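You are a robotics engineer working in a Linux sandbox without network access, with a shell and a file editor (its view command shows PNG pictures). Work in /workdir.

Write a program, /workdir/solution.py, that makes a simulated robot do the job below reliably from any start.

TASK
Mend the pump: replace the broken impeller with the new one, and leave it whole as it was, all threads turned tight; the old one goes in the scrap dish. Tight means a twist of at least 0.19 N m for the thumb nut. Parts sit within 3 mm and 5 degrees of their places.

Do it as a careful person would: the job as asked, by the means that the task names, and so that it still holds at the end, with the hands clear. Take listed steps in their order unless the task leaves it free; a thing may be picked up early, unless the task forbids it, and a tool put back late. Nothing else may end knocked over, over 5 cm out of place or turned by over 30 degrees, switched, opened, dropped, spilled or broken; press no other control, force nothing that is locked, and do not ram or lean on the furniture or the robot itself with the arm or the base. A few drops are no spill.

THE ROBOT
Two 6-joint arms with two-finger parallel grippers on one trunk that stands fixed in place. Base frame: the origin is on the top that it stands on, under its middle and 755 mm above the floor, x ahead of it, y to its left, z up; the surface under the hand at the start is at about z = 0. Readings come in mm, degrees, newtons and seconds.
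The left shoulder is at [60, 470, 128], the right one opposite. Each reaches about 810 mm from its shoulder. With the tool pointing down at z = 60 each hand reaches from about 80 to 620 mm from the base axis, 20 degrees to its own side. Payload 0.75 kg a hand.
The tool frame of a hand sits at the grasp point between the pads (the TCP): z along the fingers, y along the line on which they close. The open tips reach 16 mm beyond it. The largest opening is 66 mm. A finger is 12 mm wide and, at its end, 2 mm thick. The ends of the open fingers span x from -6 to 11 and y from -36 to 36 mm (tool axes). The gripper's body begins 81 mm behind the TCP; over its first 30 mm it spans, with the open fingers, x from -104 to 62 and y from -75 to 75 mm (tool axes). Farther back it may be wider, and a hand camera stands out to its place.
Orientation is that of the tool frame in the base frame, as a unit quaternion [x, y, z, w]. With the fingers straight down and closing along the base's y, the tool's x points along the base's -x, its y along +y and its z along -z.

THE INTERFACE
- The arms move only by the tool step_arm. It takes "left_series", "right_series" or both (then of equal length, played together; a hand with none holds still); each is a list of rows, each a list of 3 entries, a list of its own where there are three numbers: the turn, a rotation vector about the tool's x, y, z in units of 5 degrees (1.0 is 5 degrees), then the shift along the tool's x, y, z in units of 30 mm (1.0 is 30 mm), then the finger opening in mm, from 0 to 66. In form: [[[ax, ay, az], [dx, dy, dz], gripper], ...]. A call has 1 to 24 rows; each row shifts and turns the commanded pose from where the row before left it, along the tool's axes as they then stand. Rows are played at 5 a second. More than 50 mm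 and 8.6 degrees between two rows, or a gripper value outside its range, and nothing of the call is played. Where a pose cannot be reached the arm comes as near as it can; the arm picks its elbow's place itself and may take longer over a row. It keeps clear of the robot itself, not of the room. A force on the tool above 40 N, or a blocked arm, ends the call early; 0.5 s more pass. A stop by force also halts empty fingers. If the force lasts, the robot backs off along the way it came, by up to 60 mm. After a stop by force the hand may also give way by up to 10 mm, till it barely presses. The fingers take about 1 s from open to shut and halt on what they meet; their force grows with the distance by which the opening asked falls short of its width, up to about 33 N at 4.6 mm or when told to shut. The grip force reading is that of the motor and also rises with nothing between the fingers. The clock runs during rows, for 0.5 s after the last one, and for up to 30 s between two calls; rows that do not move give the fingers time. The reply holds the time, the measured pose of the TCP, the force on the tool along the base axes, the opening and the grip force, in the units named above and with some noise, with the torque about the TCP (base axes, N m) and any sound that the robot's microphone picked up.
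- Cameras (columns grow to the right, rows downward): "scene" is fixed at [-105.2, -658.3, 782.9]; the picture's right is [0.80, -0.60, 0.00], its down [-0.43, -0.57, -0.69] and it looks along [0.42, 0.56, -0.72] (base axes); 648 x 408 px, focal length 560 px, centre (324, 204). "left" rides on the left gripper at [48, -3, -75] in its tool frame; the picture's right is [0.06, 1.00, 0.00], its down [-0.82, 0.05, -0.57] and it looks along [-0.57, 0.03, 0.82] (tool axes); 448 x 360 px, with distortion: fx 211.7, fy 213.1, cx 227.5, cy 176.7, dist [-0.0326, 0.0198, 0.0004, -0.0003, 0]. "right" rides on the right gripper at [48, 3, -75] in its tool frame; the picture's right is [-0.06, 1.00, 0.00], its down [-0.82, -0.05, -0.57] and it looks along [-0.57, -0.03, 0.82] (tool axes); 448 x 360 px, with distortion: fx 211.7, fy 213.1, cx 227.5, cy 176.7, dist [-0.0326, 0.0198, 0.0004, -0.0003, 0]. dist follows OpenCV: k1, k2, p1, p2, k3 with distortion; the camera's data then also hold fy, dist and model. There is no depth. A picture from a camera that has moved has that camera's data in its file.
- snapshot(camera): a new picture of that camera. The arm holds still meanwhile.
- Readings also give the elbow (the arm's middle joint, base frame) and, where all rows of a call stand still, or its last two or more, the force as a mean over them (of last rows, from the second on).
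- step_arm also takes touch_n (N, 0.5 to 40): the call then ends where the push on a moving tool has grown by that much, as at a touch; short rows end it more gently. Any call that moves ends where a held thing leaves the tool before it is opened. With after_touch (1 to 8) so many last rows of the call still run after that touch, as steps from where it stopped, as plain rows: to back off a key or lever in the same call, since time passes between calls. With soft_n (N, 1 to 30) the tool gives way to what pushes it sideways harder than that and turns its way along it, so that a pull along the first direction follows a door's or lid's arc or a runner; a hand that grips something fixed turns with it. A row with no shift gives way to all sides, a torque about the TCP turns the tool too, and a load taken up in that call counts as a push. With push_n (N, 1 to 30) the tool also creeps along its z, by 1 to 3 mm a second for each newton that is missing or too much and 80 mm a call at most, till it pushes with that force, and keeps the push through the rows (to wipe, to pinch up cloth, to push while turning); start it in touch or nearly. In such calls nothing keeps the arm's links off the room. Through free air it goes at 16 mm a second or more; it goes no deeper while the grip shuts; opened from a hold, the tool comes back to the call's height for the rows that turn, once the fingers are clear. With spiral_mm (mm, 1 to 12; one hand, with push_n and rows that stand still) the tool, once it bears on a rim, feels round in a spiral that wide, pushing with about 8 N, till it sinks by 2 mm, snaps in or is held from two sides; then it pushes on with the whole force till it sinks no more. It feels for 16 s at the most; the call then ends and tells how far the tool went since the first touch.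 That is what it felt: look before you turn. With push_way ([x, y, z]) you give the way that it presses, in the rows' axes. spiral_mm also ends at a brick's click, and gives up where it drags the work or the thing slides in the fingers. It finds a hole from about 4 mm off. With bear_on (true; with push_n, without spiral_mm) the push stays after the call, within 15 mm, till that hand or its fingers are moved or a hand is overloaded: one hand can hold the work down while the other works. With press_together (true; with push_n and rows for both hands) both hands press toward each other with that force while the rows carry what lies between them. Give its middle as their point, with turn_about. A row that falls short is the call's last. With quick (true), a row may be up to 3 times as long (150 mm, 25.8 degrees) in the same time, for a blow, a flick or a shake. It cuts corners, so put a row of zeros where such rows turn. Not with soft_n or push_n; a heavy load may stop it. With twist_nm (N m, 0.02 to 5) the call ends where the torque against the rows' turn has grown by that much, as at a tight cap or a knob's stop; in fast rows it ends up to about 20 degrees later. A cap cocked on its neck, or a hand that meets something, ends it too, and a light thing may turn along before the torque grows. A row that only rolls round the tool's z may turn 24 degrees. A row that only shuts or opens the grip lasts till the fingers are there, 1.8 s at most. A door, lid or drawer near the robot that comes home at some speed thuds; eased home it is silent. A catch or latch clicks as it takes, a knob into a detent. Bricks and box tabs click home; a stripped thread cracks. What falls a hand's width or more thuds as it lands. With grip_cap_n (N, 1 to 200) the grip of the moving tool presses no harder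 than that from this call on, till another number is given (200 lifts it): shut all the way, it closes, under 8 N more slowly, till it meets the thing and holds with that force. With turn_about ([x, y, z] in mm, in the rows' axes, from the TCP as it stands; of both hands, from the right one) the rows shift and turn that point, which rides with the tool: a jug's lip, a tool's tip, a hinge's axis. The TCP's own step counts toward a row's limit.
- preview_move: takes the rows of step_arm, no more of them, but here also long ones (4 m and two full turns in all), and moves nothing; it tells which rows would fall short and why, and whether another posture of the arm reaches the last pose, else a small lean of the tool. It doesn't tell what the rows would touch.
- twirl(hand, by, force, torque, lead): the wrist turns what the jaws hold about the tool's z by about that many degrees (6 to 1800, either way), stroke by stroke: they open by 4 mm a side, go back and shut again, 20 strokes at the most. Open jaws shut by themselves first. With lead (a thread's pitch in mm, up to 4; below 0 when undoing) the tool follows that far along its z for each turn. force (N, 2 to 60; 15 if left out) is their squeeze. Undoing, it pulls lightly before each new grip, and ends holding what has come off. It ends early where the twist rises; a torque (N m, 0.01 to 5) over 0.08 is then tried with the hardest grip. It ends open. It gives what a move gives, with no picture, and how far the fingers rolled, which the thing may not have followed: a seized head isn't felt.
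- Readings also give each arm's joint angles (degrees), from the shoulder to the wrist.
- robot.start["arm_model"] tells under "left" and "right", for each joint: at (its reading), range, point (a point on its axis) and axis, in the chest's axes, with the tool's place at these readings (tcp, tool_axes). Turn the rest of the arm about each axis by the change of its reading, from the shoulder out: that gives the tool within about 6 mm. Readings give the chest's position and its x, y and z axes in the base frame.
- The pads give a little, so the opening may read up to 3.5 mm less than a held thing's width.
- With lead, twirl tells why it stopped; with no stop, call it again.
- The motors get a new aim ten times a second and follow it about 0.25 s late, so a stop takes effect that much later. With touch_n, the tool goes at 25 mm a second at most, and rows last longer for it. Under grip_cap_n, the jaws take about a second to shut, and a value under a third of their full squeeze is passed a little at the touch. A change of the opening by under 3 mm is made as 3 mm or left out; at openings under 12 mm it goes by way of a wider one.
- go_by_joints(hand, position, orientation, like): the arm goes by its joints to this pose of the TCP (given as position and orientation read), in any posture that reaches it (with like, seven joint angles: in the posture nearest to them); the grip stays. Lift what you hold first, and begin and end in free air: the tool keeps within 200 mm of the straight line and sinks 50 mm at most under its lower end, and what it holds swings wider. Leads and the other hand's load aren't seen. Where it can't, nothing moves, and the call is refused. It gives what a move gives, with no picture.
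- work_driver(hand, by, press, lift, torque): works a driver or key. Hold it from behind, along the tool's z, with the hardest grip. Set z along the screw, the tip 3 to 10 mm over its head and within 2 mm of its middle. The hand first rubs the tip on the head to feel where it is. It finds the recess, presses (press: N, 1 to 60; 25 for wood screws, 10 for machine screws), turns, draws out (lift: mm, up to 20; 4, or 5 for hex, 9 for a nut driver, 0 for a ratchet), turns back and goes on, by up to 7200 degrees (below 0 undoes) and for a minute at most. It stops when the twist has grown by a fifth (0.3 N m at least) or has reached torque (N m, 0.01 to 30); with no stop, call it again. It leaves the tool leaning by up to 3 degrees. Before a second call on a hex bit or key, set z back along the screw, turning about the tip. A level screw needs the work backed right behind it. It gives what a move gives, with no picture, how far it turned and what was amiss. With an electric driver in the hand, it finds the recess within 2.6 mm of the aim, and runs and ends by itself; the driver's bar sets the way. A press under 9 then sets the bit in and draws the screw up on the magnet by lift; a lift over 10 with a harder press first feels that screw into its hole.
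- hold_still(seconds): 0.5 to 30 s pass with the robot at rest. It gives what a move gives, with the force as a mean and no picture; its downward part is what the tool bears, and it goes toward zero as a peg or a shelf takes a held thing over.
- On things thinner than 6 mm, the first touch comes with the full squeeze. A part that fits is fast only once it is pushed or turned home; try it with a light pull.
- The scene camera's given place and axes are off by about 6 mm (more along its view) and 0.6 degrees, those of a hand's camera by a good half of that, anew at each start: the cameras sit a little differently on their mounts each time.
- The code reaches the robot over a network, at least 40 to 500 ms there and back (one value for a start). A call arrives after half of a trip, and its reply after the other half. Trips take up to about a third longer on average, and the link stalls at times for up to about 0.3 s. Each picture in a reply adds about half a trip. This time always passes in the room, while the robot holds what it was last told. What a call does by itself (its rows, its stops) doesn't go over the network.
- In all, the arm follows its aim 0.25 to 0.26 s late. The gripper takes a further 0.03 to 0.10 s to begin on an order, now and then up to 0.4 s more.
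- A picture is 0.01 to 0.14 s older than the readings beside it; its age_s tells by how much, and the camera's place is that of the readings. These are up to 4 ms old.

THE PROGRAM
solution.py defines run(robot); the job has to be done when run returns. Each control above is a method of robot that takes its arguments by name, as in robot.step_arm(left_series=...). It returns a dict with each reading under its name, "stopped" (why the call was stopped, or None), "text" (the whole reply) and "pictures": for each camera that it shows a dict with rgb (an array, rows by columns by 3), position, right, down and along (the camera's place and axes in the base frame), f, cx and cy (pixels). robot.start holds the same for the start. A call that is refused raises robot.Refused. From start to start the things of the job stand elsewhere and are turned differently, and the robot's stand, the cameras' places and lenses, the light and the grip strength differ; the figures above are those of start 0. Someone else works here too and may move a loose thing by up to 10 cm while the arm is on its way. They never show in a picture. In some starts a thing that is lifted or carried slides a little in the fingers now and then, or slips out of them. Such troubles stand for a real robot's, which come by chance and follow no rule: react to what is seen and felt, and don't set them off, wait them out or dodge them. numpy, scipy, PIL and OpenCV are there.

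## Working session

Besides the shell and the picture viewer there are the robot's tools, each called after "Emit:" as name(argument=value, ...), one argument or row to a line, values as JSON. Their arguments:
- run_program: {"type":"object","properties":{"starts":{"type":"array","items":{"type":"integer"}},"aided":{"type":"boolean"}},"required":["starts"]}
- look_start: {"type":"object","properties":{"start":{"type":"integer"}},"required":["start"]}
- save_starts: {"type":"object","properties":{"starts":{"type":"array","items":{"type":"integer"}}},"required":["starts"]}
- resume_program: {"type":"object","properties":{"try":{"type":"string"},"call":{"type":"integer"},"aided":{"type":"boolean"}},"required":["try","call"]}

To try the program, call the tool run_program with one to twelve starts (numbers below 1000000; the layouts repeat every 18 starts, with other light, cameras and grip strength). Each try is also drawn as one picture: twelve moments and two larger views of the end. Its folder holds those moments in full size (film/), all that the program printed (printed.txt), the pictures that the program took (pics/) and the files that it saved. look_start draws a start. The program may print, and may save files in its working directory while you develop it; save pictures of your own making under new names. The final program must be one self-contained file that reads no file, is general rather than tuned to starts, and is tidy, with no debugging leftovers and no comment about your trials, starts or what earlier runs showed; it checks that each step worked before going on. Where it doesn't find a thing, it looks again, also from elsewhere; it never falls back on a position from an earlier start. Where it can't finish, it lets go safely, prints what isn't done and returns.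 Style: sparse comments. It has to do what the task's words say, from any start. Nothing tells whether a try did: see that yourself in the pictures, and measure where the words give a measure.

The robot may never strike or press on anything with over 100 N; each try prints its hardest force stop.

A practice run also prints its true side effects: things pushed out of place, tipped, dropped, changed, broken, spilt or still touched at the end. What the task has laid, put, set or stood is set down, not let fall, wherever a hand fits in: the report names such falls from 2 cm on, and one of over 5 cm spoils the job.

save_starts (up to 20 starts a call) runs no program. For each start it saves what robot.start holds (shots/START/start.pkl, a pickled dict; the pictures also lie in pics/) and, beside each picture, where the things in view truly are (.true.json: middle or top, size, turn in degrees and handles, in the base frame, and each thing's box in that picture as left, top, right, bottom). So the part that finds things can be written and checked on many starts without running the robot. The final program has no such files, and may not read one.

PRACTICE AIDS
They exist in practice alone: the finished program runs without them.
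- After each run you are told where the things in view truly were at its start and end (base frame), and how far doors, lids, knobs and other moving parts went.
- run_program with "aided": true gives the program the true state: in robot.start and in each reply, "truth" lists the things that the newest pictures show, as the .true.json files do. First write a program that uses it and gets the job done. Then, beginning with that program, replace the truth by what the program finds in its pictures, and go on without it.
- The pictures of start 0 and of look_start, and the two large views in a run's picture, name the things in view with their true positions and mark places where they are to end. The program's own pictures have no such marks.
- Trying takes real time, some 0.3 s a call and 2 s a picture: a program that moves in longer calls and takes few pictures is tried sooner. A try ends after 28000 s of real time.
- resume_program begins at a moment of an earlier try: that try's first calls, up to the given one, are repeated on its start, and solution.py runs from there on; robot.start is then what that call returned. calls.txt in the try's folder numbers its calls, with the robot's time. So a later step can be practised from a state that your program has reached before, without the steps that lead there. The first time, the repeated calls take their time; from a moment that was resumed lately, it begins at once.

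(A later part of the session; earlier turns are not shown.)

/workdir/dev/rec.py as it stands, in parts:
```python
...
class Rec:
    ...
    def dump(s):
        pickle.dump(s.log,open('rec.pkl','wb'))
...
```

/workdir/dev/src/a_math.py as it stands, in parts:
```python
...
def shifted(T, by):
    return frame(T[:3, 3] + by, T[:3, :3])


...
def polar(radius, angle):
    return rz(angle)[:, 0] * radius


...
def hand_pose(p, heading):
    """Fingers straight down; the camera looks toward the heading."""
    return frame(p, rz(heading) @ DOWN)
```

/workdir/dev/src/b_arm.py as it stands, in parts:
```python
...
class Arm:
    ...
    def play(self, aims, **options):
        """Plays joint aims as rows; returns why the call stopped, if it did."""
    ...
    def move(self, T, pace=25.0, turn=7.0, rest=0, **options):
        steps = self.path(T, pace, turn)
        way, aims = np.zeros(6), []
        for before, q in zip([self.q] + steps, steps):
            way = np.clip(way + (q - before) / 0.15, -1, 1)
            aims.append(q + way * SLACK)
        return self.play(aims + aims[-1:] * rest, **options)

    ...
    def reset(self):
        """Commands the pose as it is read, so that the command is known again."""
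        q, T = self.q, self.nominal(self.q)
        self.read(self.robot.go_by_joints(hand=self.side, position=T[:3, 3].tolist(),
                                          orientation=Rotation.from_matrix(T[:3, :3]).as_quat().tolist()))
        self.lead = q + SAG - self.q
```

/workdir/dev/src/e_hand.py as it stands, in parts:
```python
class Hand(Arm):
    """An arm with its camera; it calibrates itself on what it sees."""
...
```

```bash
cd /workdir/dev; cat src/c_vision.py src/d_parts.py src/e_hand.py
```

```text
ROOM, BLACK, WHITE, BRASS, STEEL, YELLOW, HOLE, BLUE, RED, PLATE, TRAY, TABLE = range(12)
COLOURS = np.array([[150, 85, 50], [50, 47, 45], [195, 190, 178], [175, 125, 35], [150, 148, 142],
                    [190, 150, 30], [60, 50, 40], [35, 60, 140], [170, 45, 30], [200, 200, 200],
                    [120, 155, 180], [150, 85, 50]], float)
FINGER = np.array([[8.4, 0.2, 17.5], [-1.4, -0.2, 16.0], [-18.4, 4.7, -30.0], [17.3, 23.0, -30.0]])


class Solid:
    """An upright cylinder (size is a radius) or box (size is a pair of half widths) of a part."""

    def __init__(self, size, low, high, colour, edges="", at=np.eye(4)):
        self.size, self.low, self.high = size, low, high
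        self.colour, self.edges, self.at = colour, edges, at
        self.round = np.isscalar(size)

    def moved(self, T):
        return Solid(self.size, self.low, self.high, self.colour, self.edges, T @ self.at)

    def depth(self, rays):
        """Where rays from the origin enter it."""
        eye = -self.at[:3, :3].T @ self.at[:3, 3]
        d = rays @ self.at[:3, :3]
        d = np.where(np.abs(d) < 1e-9, 1e-9, d)
        ends = [(np.array([[self.low], [self.high]]) - eye[2]) / d[:, 2]]
        if self.round:
            a, b = d[:, 0] ** 2 + d[:, 1] ** 2, d[:, :2] @ eye[:2]
            root = np.sqrt(np.maximum(b * b - a * (eye[:2] @ eye[:2] - self.size ** 2), 0))
            ends.append(np.array([-b - root, -b + root]) / a)
        else:
            ends += [(np.array([[-h], [h]]) - eye[k]) / d[:, k] for k, h in enumerate(self.size)]
        enter, leave = np.min(ends, 1).max(0), np.max(ends, 1).min(0)
        return np.where((enter < leave) & (enter > 0), enter, np.inf)

    def outline(self, step):
        """Points and tangents on its top (t), bottom (b) and side (s) edges, seen from the origin."""
        eye = -self.at[:3, :3].T @ self.at[:3, 3]
        step *= np.linalg.norm(eye - UP * self.high)
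        levels = [z for z, key in ((self.low, "b"), (self.high, "t")) if key in self.edges]
        points, tangents, lines = [np.zeros((0, 3))], [np.zeros((0, 3))], []
        if self.round:
            a = np.linspace(0, 2 * np.pi, int(np.clip(6.3 * self.size / step, 12, 160)), endpoint=False)
            for z in levels:
                points.append(np.c_[np.cos(a), np.sin(a), 0 * a] * self.size + UP * z)
                tangents.append(np.c_[-np.sin(a), np.cos(a), 0 * a])
            half = np.degrees(np.arccos(min(1.0, self.size / np.hypot(*eye[:2]))))
            corners = [polar(self.size, bearing(eye) + s * half) for s in (-1, 1) if half > 10]
        else:
            corners = np.array([[-1, -1, 0], [1, -1, 0], [1, 1, 0], [-1, 1, 0]]) * [*self.size, 0]
            lines = [(corners[k - 1] + UP * z, corners[k] + UP * z) for k in range(4) for z in levels]
        if "s" in self.edges:
            lines += [(c + UP * self.low, c + UP * self.high) for c in corners]
        for a, b in lines:
            seen = np.linalg.norm(np.cross(b - a, unit((a + b) / 2 - eye)))
            n = int(np.clip(seen / step, 1, 80))
            points.append(a + (np.arange(n)[:, None] + 0.5) / n * (b - a))
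            tangents.append(np.tile(unit(b - a), (n, 1)))
        return apply(self.at, np.vstack(points)), np.vstack(tangents) @ self.at[:3, :3].T


def placed(solids, T):
    return [solid.moved(T) for solid in solids]


def cast(solids, rays, backdrop=ROOM):
    depths = np.array([solid.depth(rays) for solid in solids] + [np.full(len(rays), 1e6)])
    return depths.min(0), np.array([s.colour for s in solids] + [backdrop])[depths.argmin(0)]


def tone(rgb):
    """Brightness and two colour contrasts, on a log scale."""
    r, g, b = np.moveaxis(np.log(rgb + 20.0), -1, 0)
    return np.stack([(r + g + b) / 6, r - b, 2 * g - r - b], -1)


class View:
    """A picture with its camera."""

    def __init__(self, picture):
        self.rgb = np.asarray(picture["rgb"], np.float32)
        axes = np.column_stack([picture["right"], picture["down"], picture["along"]])
        self.stated = frame(picture["position"], rot(rotvec(axes)))
        self.pose = self.stated
        self.focal = np.array([picture["f"], picture.get("fy", picture["f"])])
        self.centre = np.array([picture["cx"], picture["cy"]]) - 0.5
        self.lens = picture.get("dist", np.zeros(5))
        self.size = np.array(self.rgb.shape[1::-1])
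        self.hidden = np.zeros(self.rgb.shape[:2], bool)

    def distort(self, xy):
        k1, k2, p1, p2, k3 = self.lens
        x, y = xy[..., 0], xy[..., 1]
        r = np.minimum(x * x + y * y, 3.0)
        gain = 1 + r * (k1 + r * (k2 + r * k3))
        return np.stack([x * gain + 2 * p1 * x * y + p2 * (r + 2 * x * x),
                         y * gain + 2 * p2 * x * y + p1 * (r + 2 * y * y)], -1)

    def pixels(self, points):
        """Projects points given in the camera's frame."""
        return self.distort(points[..., :2] / np.maximum(points[..., 2:], 1.0)) * self.focal + self.centre

    def project(self, points):
        return self.pixels(apply(inv(self.pose), points))

    def rays(self, pixels):
        seen = (np.asarray(pixels, float) - self.centre) / self.focal
        xy = seen
        for _ in range(5):
            xy = xy + seen - self.distort(xy)
        return np.concatenate([xy, np.ones_like(xy[..., :1])], -1)

    def on_level(self, pixels, z):
        d = self.rays(pixels) @ self.pose[:3, :3].T
        return self.pose[:3, 3] + d * (z - self.pose[2, 3]) / np.minimum(d[..., 2:], -0.02)

    def sample(self, pixels, image=None):
        image = np.atleast_3d(self.rgb if image is None else image)
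        where = [pixels[..., 1], pixels[..., 0]]
        return np.stack([ndimage.map_coordinates(image[..., k], where, order=1, mode="nearest")
                         for k in range(image.shape[2])], -1)

    def inside(self, pixels, border=4):
        return np.all((pixels > border) & (pixels < self.size - 1 - border), -1)

    def shows(self, pixels):
        x, y = np.moveaxis(np.clip(pixels, 0, self.size - 1).astype(int), -1, 0)
        return self.inside(pixels) & ~self.hidden[y, x]

    def hide_fingers(self, mount, width, margin=3):
        front, inner, heel, outer = FINGER
        heel, shoulder = inner + 1.6 * (heel - inner), front + 0.75 * (outer - front)
        corners = np.array([front, inner, heel, heel + [0, 90, 0], shoulder + [0, 90, 0], shoulder, front])
        rim = np.vstack([np.linspace(a, b, 8) for a, b in zip(corners, corners[1:])]) + [0, width / 2, 0]
        mask = np.zeros(self.rgb.shape[:2], np.uint8)
        for side in (-1, 1):
            cv2.fillPoly(mask, [self.pixels(apply(inv(mount), rim * [1, side, 1])).round().astype(np.int32)], 1)
        self.hidden = ndimage.binary_dilation(mask, iterations=margin)

    def find_edges(self, pixels, normals, before, after, reach):
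        """Looks along the normals for the step between two colours: places and weights."""
        offsets = np.arange(-reach - 3, reach + 3.01, 0.5)
        line = pixels[:, None] + offsets[:, None] * normals[:, None]
        along = normals[:, None, ::-1] * [-0.9, 0.9]
        colour = (self.sample(line - along) + self.sample(line) + self.sample(line + along)) / 3
        level = np.einsum("nkc,nc->nk", tone(colour), unit(tone(COLOURS[after]) - tone(COLOURS[before])))
        rise = level[:, 8:-4] - level[:, 4:-8]
        rows = np.arange(len(pixels))
        index = (rise * np.exp(-0.6 * (offsets[6:-6] / reach) ** 2)).argmax(1)
        strength, index = rise[rows, index], index + 6
        for _ in range(2):
            window = colour[rows[:, None], np.clip(index[:, None] + np.arange(-4, 5), 0, len(offsets) - 1)]
            step = window[:, -1] - window[:, 0]
            slope = np.maximum(np.einsum("nkc,nc->nk", np.diff(window, axis=1), unit(step)), 0) ** 2
            offset = offsets[index] + slope @ (np.arange(8) / 2 - 1.75) / (slope.sum(1) + 1e-9)
            index = np.clip(np.round(2 * (offset - offsets[0])).astype(int), 0, len(offsets) - 1)
        weight = np.clip((strength - 0.03) / 0.1, 0, 1) * np.clip(np.linalg.norm(step, axis=1) / 30, 0, 1)
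        return pixels + offset[:, None] * normals, weight

    def normals(self, points, tangents):
        return unit(self.pixels(points + 0.1 * tangents) - self.pixels(points))[:, ::-1] * [1, -1]

    def contour(self, solids, around, backdrop, clear=2.5):
        """Visible edge points of solids in the camera's frame, with the colours on either side."""
        points, tangents = map(np.vstack, zip(*[s.outline(2.2 / self.focal[0]) for s in solids if s.edges]))
        keep = (points[:, 2] > 20) & self.shows(self.pixels(points))
        points, tangents = points[keep], tangents[keep]
        scene = solids + around
        keep = cast(scene, points / points[:, 2:])[0] > points[:, 2] - 0.5
        points, normals = points[keep], self.normals(points[keep], tangents[keep])
        probes = self.pixels(points) + np.array([-clear, -0.3, 0.3, clear])[:, None, None] * normals
        far, before, after, beyond = cast(scene, self.rays(probes).reshape(-1, 3), backdrop)[1].reshape(4, -1)
        keep = (far == before) & (after == beyond) & (COLOURS[before] != COLOURS[after]).any(1)
        return points[keep], normals[keep], before[keep], after[keep]


class Fit:
    """Moves a part's pose, within a spread, till its outline lies on the edges in the views."""

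    def __init__(self, views, solids, guess, spread, around=(), backdrop=ROOM, reaches=(8, 5, 3, 2, 2), clear=2.5):
        self.pose, self.score, self.count, self.marks = guess, 0.0, 0, []
        self.information = np.zeros((6, 6))
        prior = np.diag(1 / np.array(spread, float) ** 2)
        for reach in reaches:
            self.marks = []
            for view in views:
                T = inv(view.pose) @ self.pose
                points, normals, before, after = view.contour(
                    placed(solids, T), placed(around, inv(view.pose)), backdrop, clear)
                if len(points):
                    found, weight = view.find_edges(view.pixels(points), normals, before, after, reach)
                    self.marks.append((view, apply(inv(T), points), normals, found, weight))
            if not self.marks:
                return
            weight = np.concatenate([mark[4] for mark in self.marks])
            for _ in range(4):
                misses = self.misses(self.pose)
                J = np.column_stack([(self.misses(self.pose @ nudge(0.02 * e)) - misses) / 0.02 for e in np.eye(6)])
                w = weight / (1 + (4 * misses / reach) ** 2) / (0.4 * reach) ** 2
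                self.information = J.T @ (w[:, None] * J)
                away = gap(inv(guess) @ self.pose, np.eye(4))
                self.pose = self.pose @ nudge(-np.linalg.solve(self.information + prior, J.T @ (w * misses) + prior @ away))
        self.good = weight * (np.abs(self.misses(self.pose)) < 1.0)
        self.count, self.score = self.good.sum(), self.good.mean()

    def misses(self, pose):
        return np.concatenate([((view.project(apply(pose, points)) - found) * normals).sum(1)
                               for view, points, normals, found, _ in self.marks])


def finger_outline(view, mount):
    """Points on the fingers' outline in the tool's frame, and their outward normals in the picture."""
    front, inner, heel, outer = FINGER + [0, view.width / 2, 0]
    points, tangents = [], []
    for side in (-1, 1):
        for a, b, first, last, n in ((front, inner, 0.2, 0.8, 8), (inner, heel, 0.05, 0.95, 24), (outer, front, 0.4, 0.92, 16)):
            points.append((a + np.linspace(first, last, n)[:, None] * (b - a)) * [1, side, 1])
            tangents.append(np.tile(unit(a - b) * [side, 1, side], (n, 1)))
    points = np.vstack(points)
    return points, view.normals(apply(inv(mount), points), np.vstack(tangents) @ mount[:3, :3])
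STUD_ANGLES = (0, 115, -115)
STUDS = [polar(52, angle) for angle in STUD_ANGLES]
FLANGE_Z, NUT_Z, STUD_TOP = 56.0, 96.0, 103.0

MOTOR = [Solid((68, 75), 0, 6, PLATE, "t"), Solid(63, 50, 56, BLACK, "tbs"), Solid(45, 6, 50, BLACK),
         Solid((21, 36), 6, 44, YELLOW, at=frame((-41, 0, 0)))]
OUTLET = frame((0, 0, 20.5), rot((0, -90, 0)))
HOUSING = [Solid(32, 0, 40, WHITE, "tbs"), Solid(15, 40, 68, WHITE, "t"), Solid(16.2, 40, 63, WHITE),
           Solid(11, 67.99, 68.01, HOLE, "t"), Solid(10.5, 20, 53, WHITE, "s", OUTLET), Solid(11.7, 53, 64, WHITE, "", OUTLET)]
for _angle, _stud in zip(STUD_ANGLES, STUDS):
    HOUSING += [Solid(9, 2, 40, WHITE, "ts", frame(_stud)), Solid((10, 2), 4, 36, WHITE, "", frame(0.7 * _stud, rz(_angle)))]
NUT = [Solid(12.6, 7, 16, BRASS, "t"), Solid(8, 0, 7, BRASS), Solid(3.35, 15.99, 16.01, HOLE, "t")]


def pump_model(nuts=(0, 1, 2), housing=True):
    solids = list(MOTOR)
    if housing:
        solids += placed(HOUSING, frame(UP * FLANGE_Z))
    for k in nuts:
        solids += placed(NUT, frame(STUDS[k] + UP * NUT_Z))
    return solids
class Hand(Arm):
    """An arm with its camera; it calibrates itself on what it sees."""

    def __init__(self, robot, side):
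        super().__init__(robot, side)
        self.stated_mount = inv(self.nominal(self.q)) @ View(robot.start["pictures"][side]).stated
        self.mount = self.stated_mount
        self.sightings = []

    def look(self):
        view = View(self.robot.snapshot(camera=self.side)["pictures"][self.side])
        q = self.solve(view.stated @ inv(self.stated_mount), self.q, self.nominal)
        view.q, view.width = self.q if q is None else q, self.width
        return self.locate(view)

    def locate(self, view):
        view.pose = self.actual(view.q) @ self.mount
        view.hide_fingers(self.mount, view.width)
        return view

    def fit_mount(self, views):
        """Finds where the camera sits from the fingers' outline."""
        shifts = np.mgrid[-12:13:1.5, -12:13:1.5, -15:16:1.5].reshape(3, -1).T
        score = -np.sum(shifts ** 2, 1) / 50 * len(views)
        for view in views:
            dark = np.clip((125 - view.rgb.max(2)) / 30, 0, 1) * np.clip((35 - view.rgb[..., 0] + view.rgb[..., 2]) / 15, 0, 1)
            points, normals = finger_outline(view, self.stated_mount)
            pixels = view.pixels(apply(inv(self.stated_mount), points) - shifts[:, None])
            for side in (-1, 1):
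                score -= side * view.sample(pixels + 2.5 * side * normals, ndimage.gaussian_filter(dark, 1.5)).sum((1, 2))
        x = np.r_[shifts[score.argmax()], 0, 0, 0]
        for reach in (5, 3, 2):
            marks = []
            for view in views:
                mount = self.stated_mount @ nudge(x)
                points, normals = finger_outline(view, mount)
                colours = np.ones(len(points), int)
                found, weight = view.find_edges(view.pixels(apply(inv(mount), points)), normals, BLACK * colours, WHITE * colours, reach)
                marks.append((view, points, normals, found, np.sqrt(weight) * view.inside(found)))

            def misses(x):
                back = inv(self.stated_mount @ nudge(x))
                return np.concatenate([((view.pixels(apply(back, points)) - found) * normals).sum(1) * weight
                                       for view, points, normals, found, weight in marks] + [x / [6, 6, 6, 0.3, 0.3, 0.3]])

            x = least_squares(misses, x, loss="cauchy", f_scale=reach / 4).x
        self.mount = self.finger_mount = self.stated_mount @ nudge(x)
        return np.mean(np.abs(misses(x)) < 1)

    def sight(self, view, fit, centre):
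        """Keeps a sighting of the fixed landmark."""
        about = np.eye(6)
        about[:3, 3:] = np.radians(np.cross(np.eye(3), -np.asarray(centre, float)))
        covariance = about @ np.linalg.inv(fit.information + 1e-3 * np.eye(6)) @ about.T
        covariance += np.diag([0.15, 0.15, 0.15, 0.05, 0.05, 0.05]) ** 2
        whiten = np.linalg.cholesky(np.linalg.inv(covariance)).T
        self.sightings.append((view.q, inv(view.pose) @ fit.pose @ frame(centre), frame(centre), whiten))

    def calibrate(self, landmark):
        """Fits the arm's errors, the camera's mount and the landmark's place to the sightings."""
        def unpack(x):
            return x[:11], self.finger_mount @ nudge(x[11:17]), frame((x[17], x[18], 0), rz(x[19]))

        def misses(x):
            errors, mount, place = unpack(x)
            out = [errors / [2, 1.5, 1.5, 4, 4, 4, 8, 8, 8, 0.5, 0.5], x[11:17] / [1, 1, 1, 0.3, 0.3, 0.3]]
            out.append(gap(inv(self.finger_mount) @ mount, np.eye(4))[2:3] / 0.5)
            for q, seen, centre, whiten in self.sightings:
                out.append(whiten @ gap(inv(place @ centre) @ self.actual(q, errors) @ mount @ seen, np.eye(4)))
            return np.concatenate(out)

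        x = np.r_[self.errors, gap(inv(self.finger_mount) @ self.mount, np.eye(4)), landmark[:2, 3], bearing(landmark[:2, 0])]
        result = least_squares(misses, x, loss="soft_l1", f_scale=2.0, max_nfev=15)
        self.errors, self.mount, landmark = unpack(result.x)
        self.residual = result.fun
        return landmark
```

```bash
cd /workdir/dev; cat mk.sh rec.py common.py lib.py mont.py
```

```text
#!/bin/bash
cd /workdir/dev; cat src/[a-y]_*.py rec.py common.py $1 > ../solution.py; python3 -m py_compile ../solution.py
import pickle
np.set_printoptions(precision=2, suppress=True, linewidth=200)
class Rec:
    def __init__(s, robot):
        s._r=robot; s.start=robot.start; s.Refused=robot.Refused; s.log=[('start',{},dict(robot.start))]; s.base=0
    def __getattr__(s,name):
        f=getattr(s._r,name)
        def g(**kw):
            r=f(**kw); s.log.append((name,kw,dict(r))); return r
        return g
    def dump(s):
        pickle.dump(s.log,open('rec.pkl','wb'))
    def n(s): return s.base+len(s.log)-1
def keep(robot,name,hands,**more):
    pickle.dump((robot.n(),[{k:v for k,v in h.__dict__.items() if k!='robot'} for h in hands],more),open(name+'.ck','wb'))
    print('CHECKPOINT',name,'call',robot.n())
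def back(robot,path):
    n,ds,more=pickle.load(open('/workdir/runs/'+path+'.ck','rb')); robot.base=n; hs=[]
    for d in ds:
        h=Hand.__new__(Hand); h.__dict__.update(d); h.robot=robot; hs.append(h)
    return hs,more
def truth(r,name):
    return [t for t in r['truth'] if t['name']==name]
def say(h,t,P=np.eye(4)):
    T=inv(P)@h.pose
    print(h.robot.n(),t,'t',h.reply['time'],'p',T[:3,3],'tilt',rotvec(T[:3,:3]@hand_pose([0,0,0],bearing(-T[:2,0]))[:3,:3].T)[:2],'hd',round(bearing(-T[:2,0]),1),'F',h.force,'T',h.torque,'w',h.width,h.squeeze,'stop',h.reply['stopped'])
def words(h):
    t=h.reply['text']; print('   >>',' | '.join(l for l in t.split('\n') if not l.startswith(('left','right_','chest','time'))))
_print=print; _out=[]
def print(*a):
    open('log.txt','a').write(' '.join(str(x) for x in a)+'\n')
def run(robot):
    robot=Rec(robot)
    try: main(robot)
    finally:
        robot.dump(); print('.'*10)
def things(h,names=None):
    r=h.robot.snapshot(camera=h.side)
    print('    ',[(t['name'],t['centre'],t['yaw'],t['tilt']) for t in r['truth'] if 'centre' in t and any(n in t['name'] for n in names or ['nut','motor','housing','cap','impeller'])])
def refit(h,P,model):
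    v=h.look(); f=Fit([v],model,P,[5,5,1,.3,.3,3]); print('   fit',round(f.count),f.score.round(2),gap(f.pose@frame([0,0,100]),P@frame([0,0,100]))); return f.pose
def lower(h,p,hd,P=np.eye(4)):
    h.move(hand_pose(p+[0,0,25],hd),rest=1)
    for dz in (8,4,0,-3,-6):
        h.move(hand_pose(p+[0,0,dz],hd),pace=4,rest=1); say(h,f'lower {p[2]+dz}',P)
    h.play([h.q]); say(h,'relieved',P)
import glob,pickle,sys,os
for f in sorted(glob.glob('/workdir/dev/src/[a-y]_*.py')): exec(compile(open(f).read(),f,'exec'))
from PIL import Image
np.set_printoptions(precision=2, suppress=True, linewidth=200)
class Fake:
    def __init__(s,start): s.start=start
def rec(run): return pickle.load(open(glob.glob(f'/workdir/runs/{run}*/rec.pkl')[0],'rb'))
def viewat(h,L,i):
    j=i
    while h.side+'_position' not in L[j][2]: j-=1
    h.read(L[j][2]); h.robot.snapshot=lambda camera: L[i][2]
    return h.look()
def up(v,scale=3,gamma=1.0): return cv2.resize((255*(v.rgb/255)**gamma).astype(np.uint8),None,fx=scale,fy=scale,interpolation=cv2.INTER_CUBIC)
def dots(im,u,scale=3,col=(0,255,0)):
    for x,y in (np.asarray(u).reshape(-1,2)+0.5)*scale-0.5:
        if abs(x)<1e4 and abs(y)<1e4: cv2.circle(im,(int(round(x)),int(round(y))),1,col,-1)
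    return im
def showfit(f,v,scale=3,im=None):
    im=up(v,scale) if im is None else im; k=0
    for view,P,n,found,w in f.marks:
        g=f.good[k:k+len(P)]>.3; k+=len(P)
        if view is v:
            u=v.project(apply(f.pose,P)); dots(im,u[g],scale); dots(im,u[~g],scale,(255,0,255))
    return im
def showmodel(v,solids,scale=3,im=None,col=(0,255,0)):
    im=up(v,scale) if im is None else im
    S=placed(solids,inv(v.pose))
    for s in S:
        s2=Solid(s.size,s.low,s.high,s.colour,'tbs',s.at); P,_=s2.outline(3/212)
        P=P[cast(S,P/P[:,2:])[0]>P[:,2]-.5]; dots(im,v.pixels(P),scale,col)
    return im
def crop(im,u,r,scale=3):
    x,y=(np.array(u)*scale).astype(int); r=int(r*scale); p=np.pad(im,((r,r),(r,r),(0,0)))
    x=np.clip(x,0,im.shape[1]);y=np.clip(y,0,im.shape[0])
    return p[y:y+2*r,x:x+2*r].copy()
def label(im,t): return cv2.putText(np.ascontiguousarray(im),str(t),(3,14),0,0.45,(0,255,255),1)
def save(ims,f='a',cols=2):
    if not isinstance(ims,list): ims=[ims]
    h=max(i.shape[0] for i in ims);w=max(i.shape[1] for i in ims);cols=min(cols,len(ims))
    W=np.zeros((h*((len(ims)+cols-1)//cols),w*cols,3),np.uint8)
    for k,i in enumerate(ims): W[(k//cols)*h:(k//cols)*h+i.shape[0],(k%cols)*w:(k%cols)*w+i.shape[1]]=i
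    Image.fromarray(W).save(f'/workdir/pics/{f}.png')
def ck(path):
    n,ds,more=pickle.load(open('/workdir/runs/'+path+'.ck','rb')); hs=[]
    for d in ds:
        h=Hand.__new__(Hand); h.__dict__.update(d); h.robot=Fake(None); hs.append(h)
    return hs,more
def snaps(L): return [i for i,x in enumerate(L) if x[0]=='snapshot']
def circle(vs,Ps,r,z,cin,cout,c=(0,0),reach=3,sel=None,fixz=False):
    """fit radius and height of a circle edge; sel(view,normal3d,eye)->mask"""
    for it in range(4):
        F=[]
        for v,P in zip(vs,Ps):
            a=np.linspace(0,2*np.pi,90,endpoint=False); n3=np.c_[np.cos(a),np.sin(a),0*a]; X=n3*r+[*c,z]
            u=v.project(apply(P,X)); nn=unit(v.project(apply(P,X+.1*n3))-u); t=unit(np.roll(u,1,0)-np.roll(u,-1,0)); n=t[:,::-1]*[1,-1]; n*=np.sign((n*nn).sum(1))[:,None]
            eye=apply(inv(P),v.pose[:3,3]); facing=((eye-X)*n3).sum(1)>0
            f,w=v.find_edges(u,n,np.full(90,cin),np.full(90,cout),reach if it<2 else 2)
            w=w*v.shows(u)*({None:1,'near':facing,'far':~facing}[sel]); F.append((v,P,n3,n,f,w))
        res=lambda x: np.concatenate([((v.project(apply(P,n3*x[0]+[*c,x[1]]))-f)*n).sum(1)*w for v,P,n3,n,f,w in F]+[[(x[1]-z)*(100 if fixz else 0)]])
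        s=least_squares(res,[r,z],loss='cauchy',f_scale=.4); r,z=s.x
    return np.round([r,z,np.abs(s.fun[s.fun!=0]).mean(),sum(f[5].sum() for f in F)],2)
import sys
from PIL import Image, ImageDraw
def mont(files,out,cols=3,scale=1.0,crop=None):
    ims=[]
    for f in files:
        im=Image.open(f).convert('RGB')
        if crop: im=im.crop(crop)
        im=im.resize((int(im.width*scale),int(im.height*scale)),Image.BICUBIC)
        ImageDraw.Draw(im).text((3,3),f.split('/')[-1][:-4],fill=(0,255,0))
        ims.append(im)
    w=max(i.width for i in ims);h=max(i.height for i in ims)
    W=Image.new('RGB',(w*min(cols,len(ims)),h*((len(ims)+cols-1)//cols)))
    for k,im in enumerate(ims): W.paste(im,((k%cols)*w,(k//cols)*h))
    W.save(out)
if __name__=='__main__':
    import argparse
    p=argparse.ArgumentParser();p.add_argument('files',nargs='+');p.add_argument('-o',default='/workdir/pics/m.png');p.add_argument('-c',type=int,default=3);p.add_argument('-s',type=float,default=1);p.add_argument('--crop')
    a=p.parse_args()
    mont(a.files,a.o,a.c,a.s,tuple(map(int,a.crop.split(','))) if a.crop else None)
```

```bash
cd /workdir/dev; cat exp2.py exp4.py exp7.py exp8.py; ls ../runs ../shots
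```

```text
def main(robot):
    h=Hand(robot,'right'); t=truth(robot.start,'drain pump motor')[0]
    P=frame([*t['centre'][:2],0],rz(t['yaw']+90)); c=P[:3,3]
    sw=bearing(c[:2]-h.shoulder[:2])
    views=[h.locate(h.look())]
    h.move(hand_pose([330,-330,200],sw+60),rest=1); h.grip(30); views.append(h.look()); h.grip(66);views.append(h.look())
    print('mount',h.fit_mount(views),gap(h.mount,h.stated_mount))
    first=True
    for d,hd in (((-20,0,220),0),((0,0,180),-70),((0,0,180),70),((-50,0,170),150),((0,60,170),60),((20,0,170),0),((0,-60,170),-60),((-30,0,170),-150),((-90,0,170),180-20),((-40,0,165),0)):
        h.move(hand_pose(c+rz(sw)@d,sw+hd),rest=1); v=h.look()
        if first: f=max((Fit([v],pump_model(),shifted(P,[dx,dy,0]),[20,20,10,5,5,5],reaches=(16,12,8,5,3,2)) for dx in (-15,0,15) for dy in (-15,0,15)),key=lambda f:f.count)
        else: f=Fit([v],pump_model(),P,[5,5,5,2,2,2],reaches=(12,8,5,3,2,2))
        first=False
        print(round(f.count),f.score.round(2),gap(f.pose@frame([0,0,100]),P@frame([0,0,100])))
        h.sight(v,f,[0,0,80]); P=h.calibrate(P); c=P[:3,3]
    print(h.errors,gap(h.mount,h.finger_mount),P[:2,3])
    keep(robot,'cal',[h],P=P)
    n=apply(P,STUDS[2]); hd=sw
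    h.opening=36
    T=hand_pose(n+[0,0,145],hd); h.move(T,rest=1); say(h,'above',P); print(h.settle(T)); say(h,'settled',P); h.look()
    T=hand_pose(n+[0,0,117],hd); h.move(T,pace=5,rest=1); say(h,'down',P); print(h.settle(T)); say(h,'settled',P); h.look()
    keep(robot,'nut',[h],P=P)
    h.read(robot.twirl(hand='right',by=-360,force=20,lead=-1)); say(h,'twirl',P); words(h); h.look()
    h.read(robot.twirl(hand='right',by=-360,force=20,lead=-1)); say(h,'twirl',P); words(h); h.look()
    h.opening=h.width
    h.play([h.q+h.lead]*3); say(h,'null',P)
def main(robot):
    (h,),m=back(robot,'006_start7/cal'); P=m['P']
    left=[0,1,2]; h.reset(); say(h,'reset')
    for k,spot in ((2,(400,-260)),(1,(445,-260)),(0,(420,-310))):
        n=apply(P,STUDS[k]); sw=bearing(n[:2]-h.shoulder[:2]); hd=bearing(-STUDS[k])+bearing(P[:2,0]); hd=sw+np.clip(wrap(hd-sw),-150,150)
        h.opening=36
        h.move(hand_pose(n+[0,0,150],hd),rest=1); P=refit(h,P,pump_model(left)); n=apply(P,STUDS[k])
        T=hand_pose(n+[0,0,118],hd); h.move(T,pace=5,rest=1); print(h.settle(T)); say(h,'settled',P)
        for s in range(7):
            h.roll(170); hd=h.heading
            if s: T=hand_pose(apply(P,STUDS[k]+[0,0,118+.9*s]),hd); n0=robot.n(); print(h.settle(T,1.0,2,3),robot.n()-n0)
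            h.grip(0 if s==0 else 19); h.roll(-170)
            if s in(6,): things(h,['nut'])
            if s<6: h.grip(34)
        T=h.pose
        for dz in (8,):
            h.move(shifted(T,[0,0,dz]),pace=2,rest=1); say(h,'lift',P)
        h.move(shifted(T,[0,0,40]),pace=10); left.remove(k)
        h.move(hand_pose([*spot,160],30)); h.look()
        lower(h,np.array([*spot,22.]),30); h.grip(40); say(h,'let go'); h.look()
        h.move(hand_pose([*spot,60],30),pace=10,rest=1); things(h)
        h.move(hand_pose([*spot,160],30))
    keep(robot,'nutsoff',[h],P=P)
    c=P[:3,3]; hd=bearing(P[:2,0]); h.opening=50
    h.move(hand_pose(c+[0,0,170],hd),rest=1); P=refit(h,P,pump_model([])); c=P[:3,3]
    T=hand_pose(c+[0,0,122],hd); h.move(T,pace=5,rest=1); print(h.settle(T)); h.look()
    h.grip(0); say(h,'shut',P); h.look()
    for dz in (3,6,10,20,35,50,70):
        h.move(shifted(T,[0,0,dz]),pace=4,rest=1); say(h,'lift',P)
        if dz>=10: things(h)
    robot.snapshot(camera='scene')
    spot=(420,-420)
    h.move(hand_pose([*spot,190],hd)); h.look()
    lower(h,np.array([*spot,66.]),hd); h.look(); h.grip(50); say(h,'let go')
    h.move(hand_pose([*spot,130],hd),pace=10,rest=1); things(h); h.opening=66
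    h.move(hand_pose([*spot,170],hd))
    keep(robot,'open',[h],P=P)
    sw=bearing(c[:2]-h.shoulder[:2])
    for d,hd in (((0,0,170),0),((0,0,135),0),((0,0,135),90),((0,0,135),-90),((0,0,135),170),((-50,0,135),0),((-50,0,135),170),((0,50,135),90)):
        h.move(hand_pose(c+rz(sw)@d,sw+hd),rest=1); h.look()
    keep(robot,'seen',[h],P=P)
def main(robot):
    (h,),m=back(robot,'010_start7/seen'); P=m['P']; c=P[:3,3]; hd=bearing(P[:2,0])
    h.opening=30
    h.move(hand_pose(c+[0,0,140],hd),rest=1); 
    T=hand_pose(c+[0,0,95],hd); h.move(T,pace=5,rest=1); print(h.settle(T))
    h.grip(0); say(h,'shut',P)
    for dz in (4,8,11,14,17):
        h.play([h.joints_for(shifted(T,[0,0,dz]))]*2); say(h,f'lift {dz}',P)
        a=h.q[5]
        for b in (-90,0,-90,0): h.roll(a+b)
        say(h,'twisted',P); things(h,['motor','cap','broken'])
def main(robot):
    h=Hand(robot,'left'); h.reset(); t=truth(robot.start,'drain pump motor')[0]
    P=frame([*t['centre'][:2],0],rz(t['yaw']+90)); c=P[:3,3]
    N=np.array(truth(robot.start,'new impeller')[0]['centre'])*[1,1,0]
    sw=bearing(N[:2]-h.shoulder[:2])
    views=[h.locate(h.look())]
    h.move(hand_pose(N+[0,0,200],sw),rest=1); h.grip(30); views.append(h.look()); h.grip(66);views.append(h.look())
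    print('mount',h.fit_mount(views),gap(h.mount,h.stated_mount))
    keep(robot,'l',[h],P=P)
    for d,hd in (((0,0,120),0),((0,0,80),90),((0,0,80),-90),((0,0,70),0),((-30,0,70),0),((-60,0,70),0),((-30,0,70),150),((0,0,70),-150)):
        h.move(hand_pose(N+rz(sw)@d,sw+hd),rest=1); h.look()
    h.move(hand_pose(N+[0,0,200],sw),rest=1)
    sw=bearing(c[:2]-h.shoulder[:2])
    for lean,back_,up_ in ((20,120,200),(35,100,170),(55,100,150),(55,70,130)):
        T=frame(c+polar(-back_,sw)+[0,0,up_],rot(polar(lean,sw-90))@hand_pose([0,0,0],sw+180)[:3,:3])
        print(T[:3,2],h.joints_for(T))
        T=frame(c+polar(-back_,sw)+[0,0,up_],rot(polar(lean,sw-90))@hand_pose([0,0,0],sw)[:3,:3])
        print(T[:3,0],T[:3,2],h.joints_for(T))
../runs:
002_start1
003_start7
004_start0
004_start7
005_start7
006_start7
007_start7
008_start7
009_start0
009_start2
009_start3
009_start7
010_start7
011_start7
012_start7
013_start7

../shots:
0
1
10
11
12
13
14
15
16
17
2
3
4
5
6
7
8
9
```

View /workdir/start0/pics/000_scene.png

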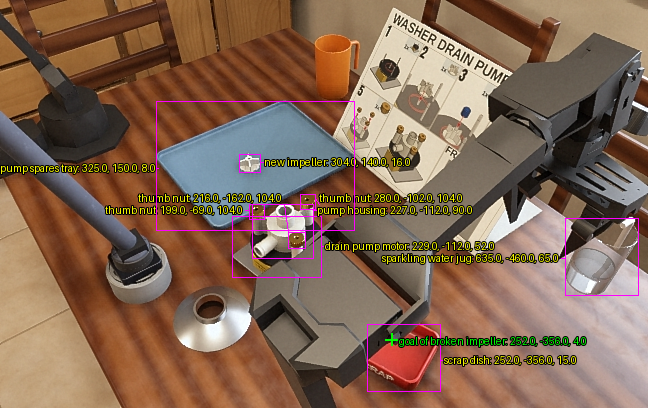

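```bash
cd /workdir/dev; python3 mont.py ../shots/{0,1,2,3,4,5,7,9,11}/pics/000_scene.png -c 3 -s 0.8; ls ../shots/0/pics ../runs/010_start7/pics ../runs/011_start7/pics ../runs/013_start7/pics | grep -v json | tr '\n' ' '
```

```text
../runs/010_start7/pics: 037_right.png 040_right.png 093_right.png 100_right.png 110_right.png 112_right.png 116_right.png 159_right.png 165_right.png 174_right.png 176_right.png 180_right.png 228_right.png 233_right.png 243_right.png 245_right.png 248_right.png 254_right.png 257_right.png 261_right.png 263_right.png 265_right.png 267_right.png 269_right.png 270_scene.png 272_right.png 280_right.png 283_right.png 286_right.png 289_right.png 291_right.png 294_right.png 297_right.png 301_right.png 304_right.png 306_right.png  ../runs/011_start7/pics: 308_right.png 317_right.png 319_right.png 323_right.png 327_right.png 330_right.png 332_right.png 335_right.png 343_right.png 346_right.png 349_right.png 352_right.png 355_right.png 357_right.png 359_right.png  ../runs/013_start7/pics: 000_left.png 000_right.png 000_scene.png 002_left.png 006_left.png 008_left.png 010_left.png 013_left.png 017_left.png 019_left.png 022_left.png 024_left.png 027_left.png 031_left.png  ../shots/0/pics: 000_left.png 000_right.png 000_scene.png 
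```

View /workdir/pics/m.png

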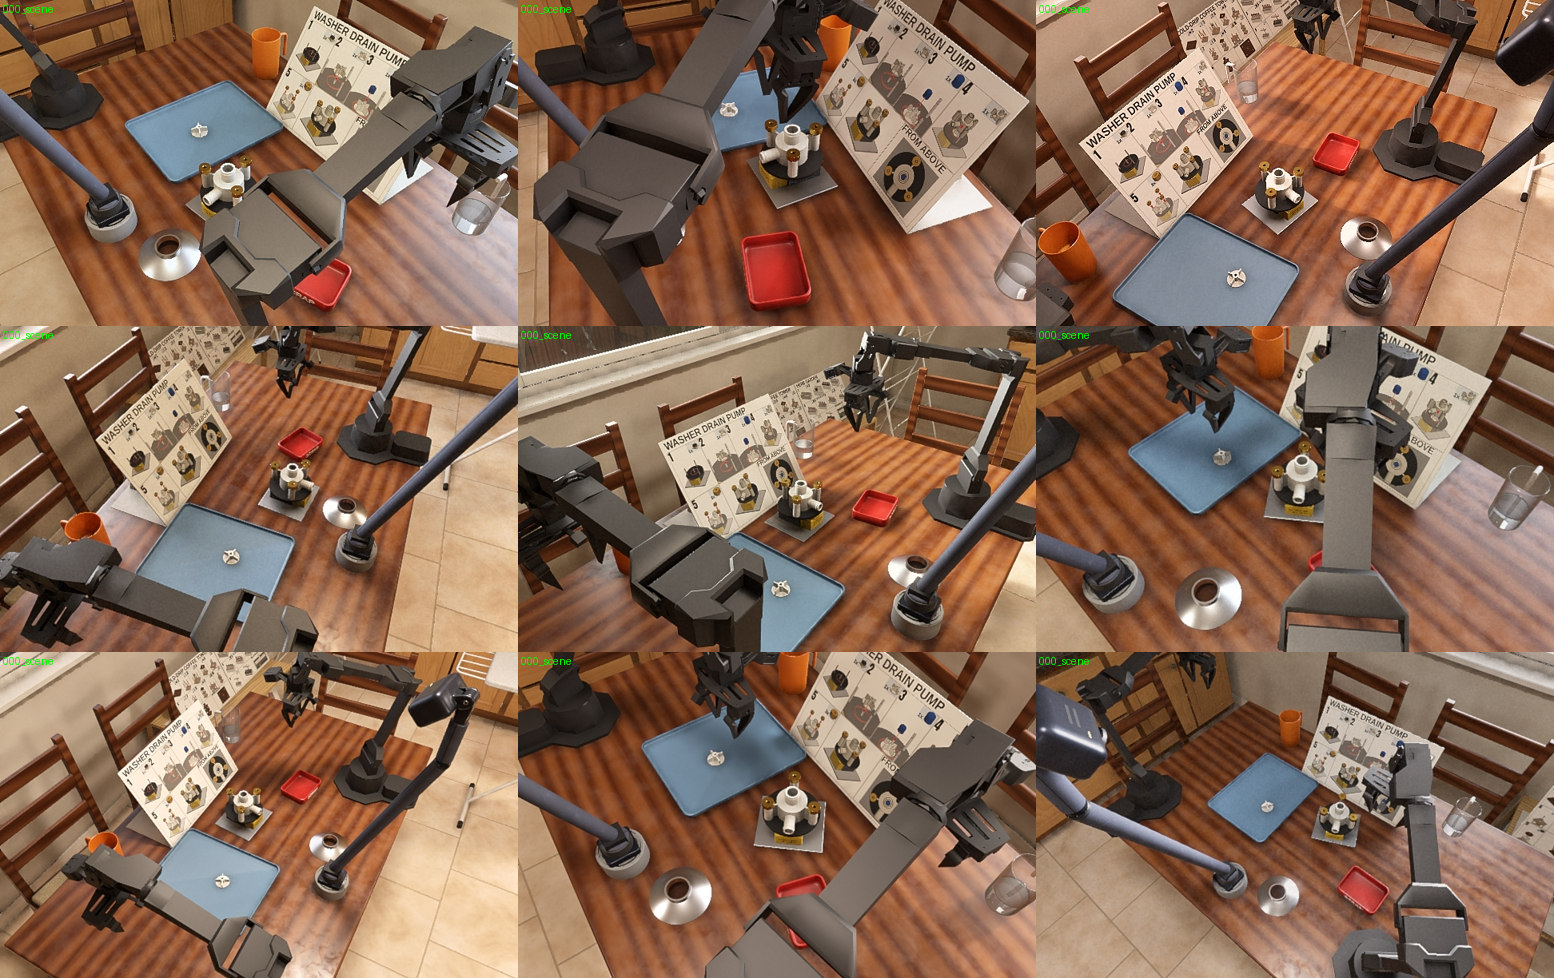

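```bash
cd /workdir/dev; python3 mont.py ../runs/010_start7/pics/{100,112,243,248,272,283,286,289,301}_right.png ../runs/013_start7/pics/{006,010,019}_left.png -c 4 -s 1.0
```

```text
(no output)
```

View /workdir/pics/m.png

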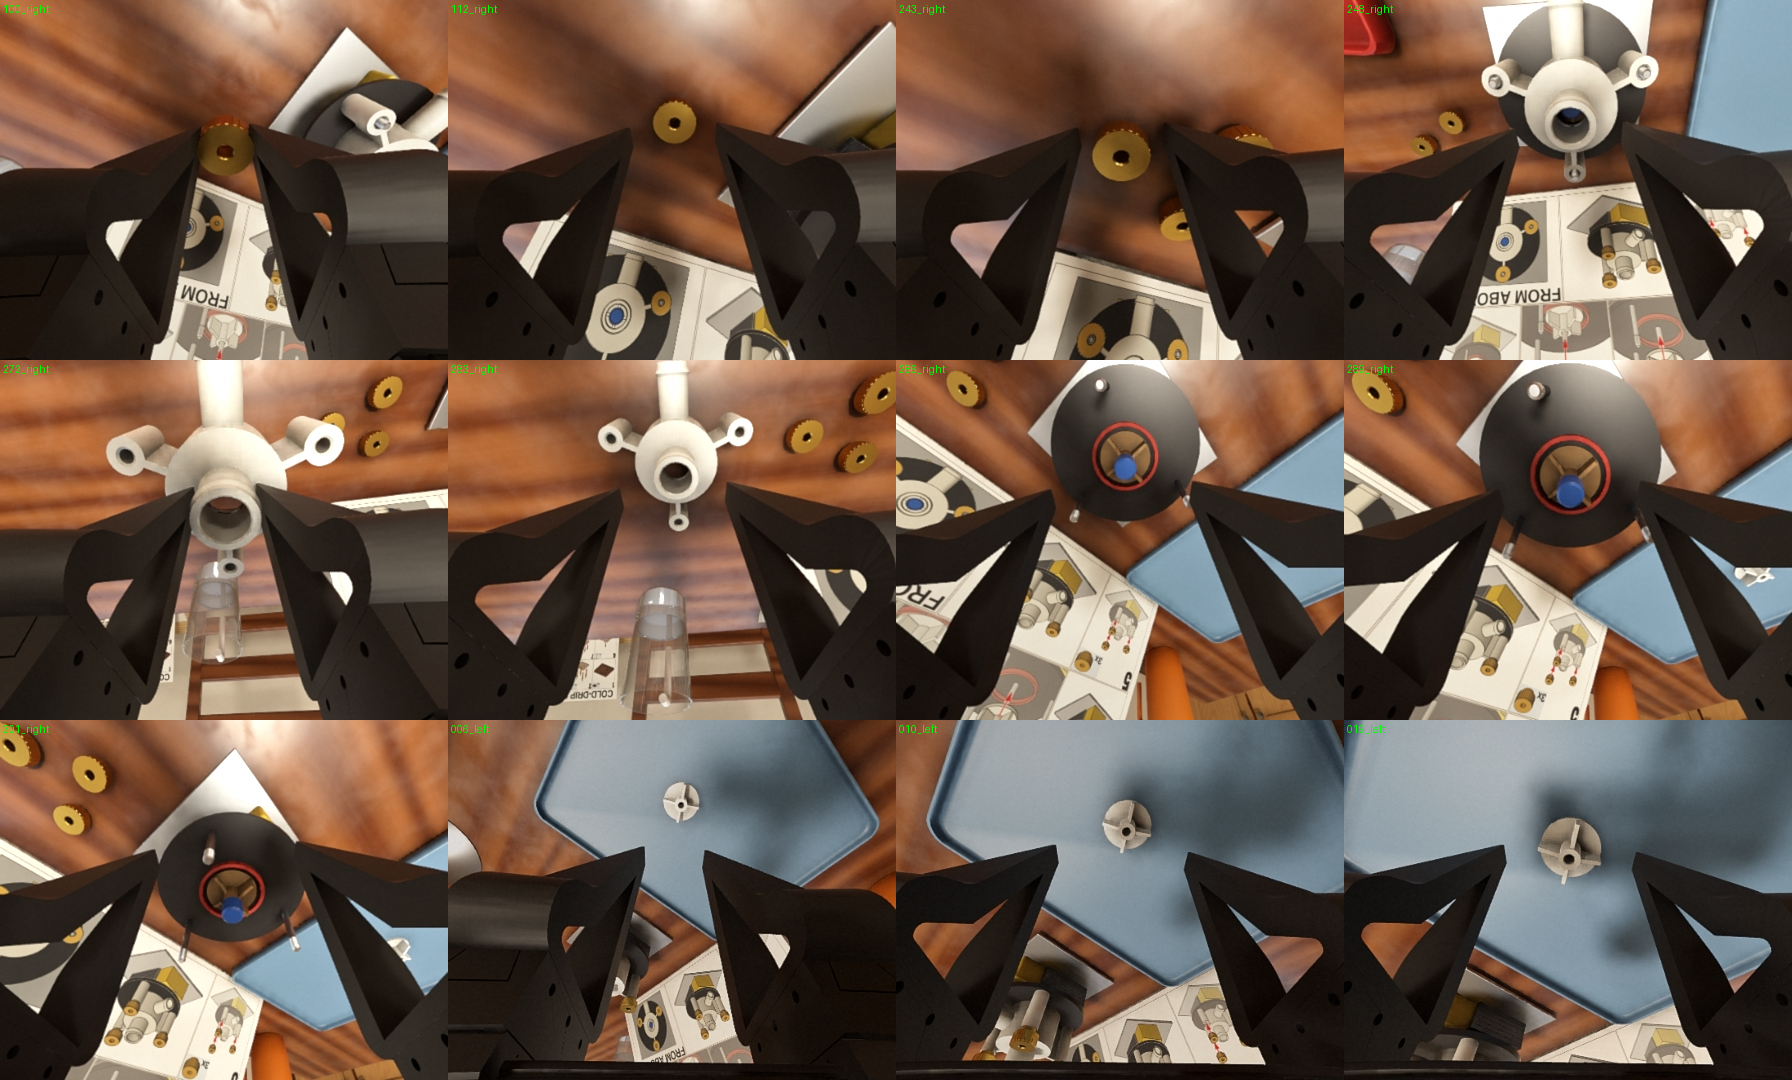

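```bash
cd /workdir/dev; cat t13.py; cat > exp9.py <<'EOF'
def main(robot):
    import pickle
    h=Hand(robot,'right'); h.reset(); rng=np.random.default_rng(int(h.q[1]*100)%1000); out=[]
    for rad,z in ((300,110),(400,150),(500,150)):
        T=hand_pose(h.shoulder*[1,1,0]+polar(rad,0 if rad<450 else 75)+[0,0,z+(60 if rad>450 else 0)],30); h.move(shifted(T,[0,0,60])); h.move(T,pace=6,rest=1)
        for k in range(36):
            lead=rng.uniform(-1,1,6)*np.array([.5,0,0,.65,.85,.6])
            if k%2: lead[2]=rng.uniform(-1.4,1.4)-.1
            if k%4==3: lead[1]=rng.uniform(-2.2,2.2)
            if k%2==0: lead[2]=-.2
            q=h.q.copy(); h.play([q+lead]*(1+k%3)); out.append((rad,k,q,lead,h.q-q))
        h.move(shifted(T,[0,0,150]))
    pickle.dump(out,open('steps.pkl','wb'))
EOF
./mk.sh exp9.py
```

```text
from lib import *
def trace(L,first,last,side='right'):
    a=Arm(Fake(L[0][2]),side); C=a.nominal(a.q); out=[]
    for i,(name,kw,r) in enumerate(L):
        if name=='go_by_joints' and kw['hand']==side: C=frame(kw['position'],Rotation.from_quat(kw['orientation']).as_matrix()); a.read(r)
        if name!='step_arm' or side+'_series' not in kw: continue
        q0=a.q; p0=a.position
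        for t,s,g in kw[side+'_series']: C=C@frame(np.array(s)*30,rot(np.array(t)*5))
        a.read(r); qc=a.solve(C,a.q,a.nominal)
        if r['stopped']: C=a.nominal(a.q)
        if qc is None: continue
        out.append((i,len(kw[side+'_series']),q0,qc,a.q))
        if first<=i<=last: print(i,len(kw[side+'_series']),'set',np.clip(qc-q0,-9,9),'moved',np.clip(a.q-q0,-9,9),'lag',qc-a.q,rz(-a.q[0])@(a.position-p0))
    return out
if __name__=='__main__':
    B=rec('006')[:28]+rec('010')[1:]
    trace(B+rec('012')[1:],264,272); trace(B+rec('011')[1:],264,272)
    o=trace(B,0,0)
    for j in range(5):
        d=np.array([(x[3][j]-x[2][j],x[4][j]-x[2][j]) for x in o if x[1]==2 and np.abs(x[4]-x[2]).max()<3]); d=d[np.argsort(d[:,0])]
        print(j,' '.join(f'{a:.2f}:{b:.2f}' for a,b in d if abs(a+SAG[j])>.1))
```

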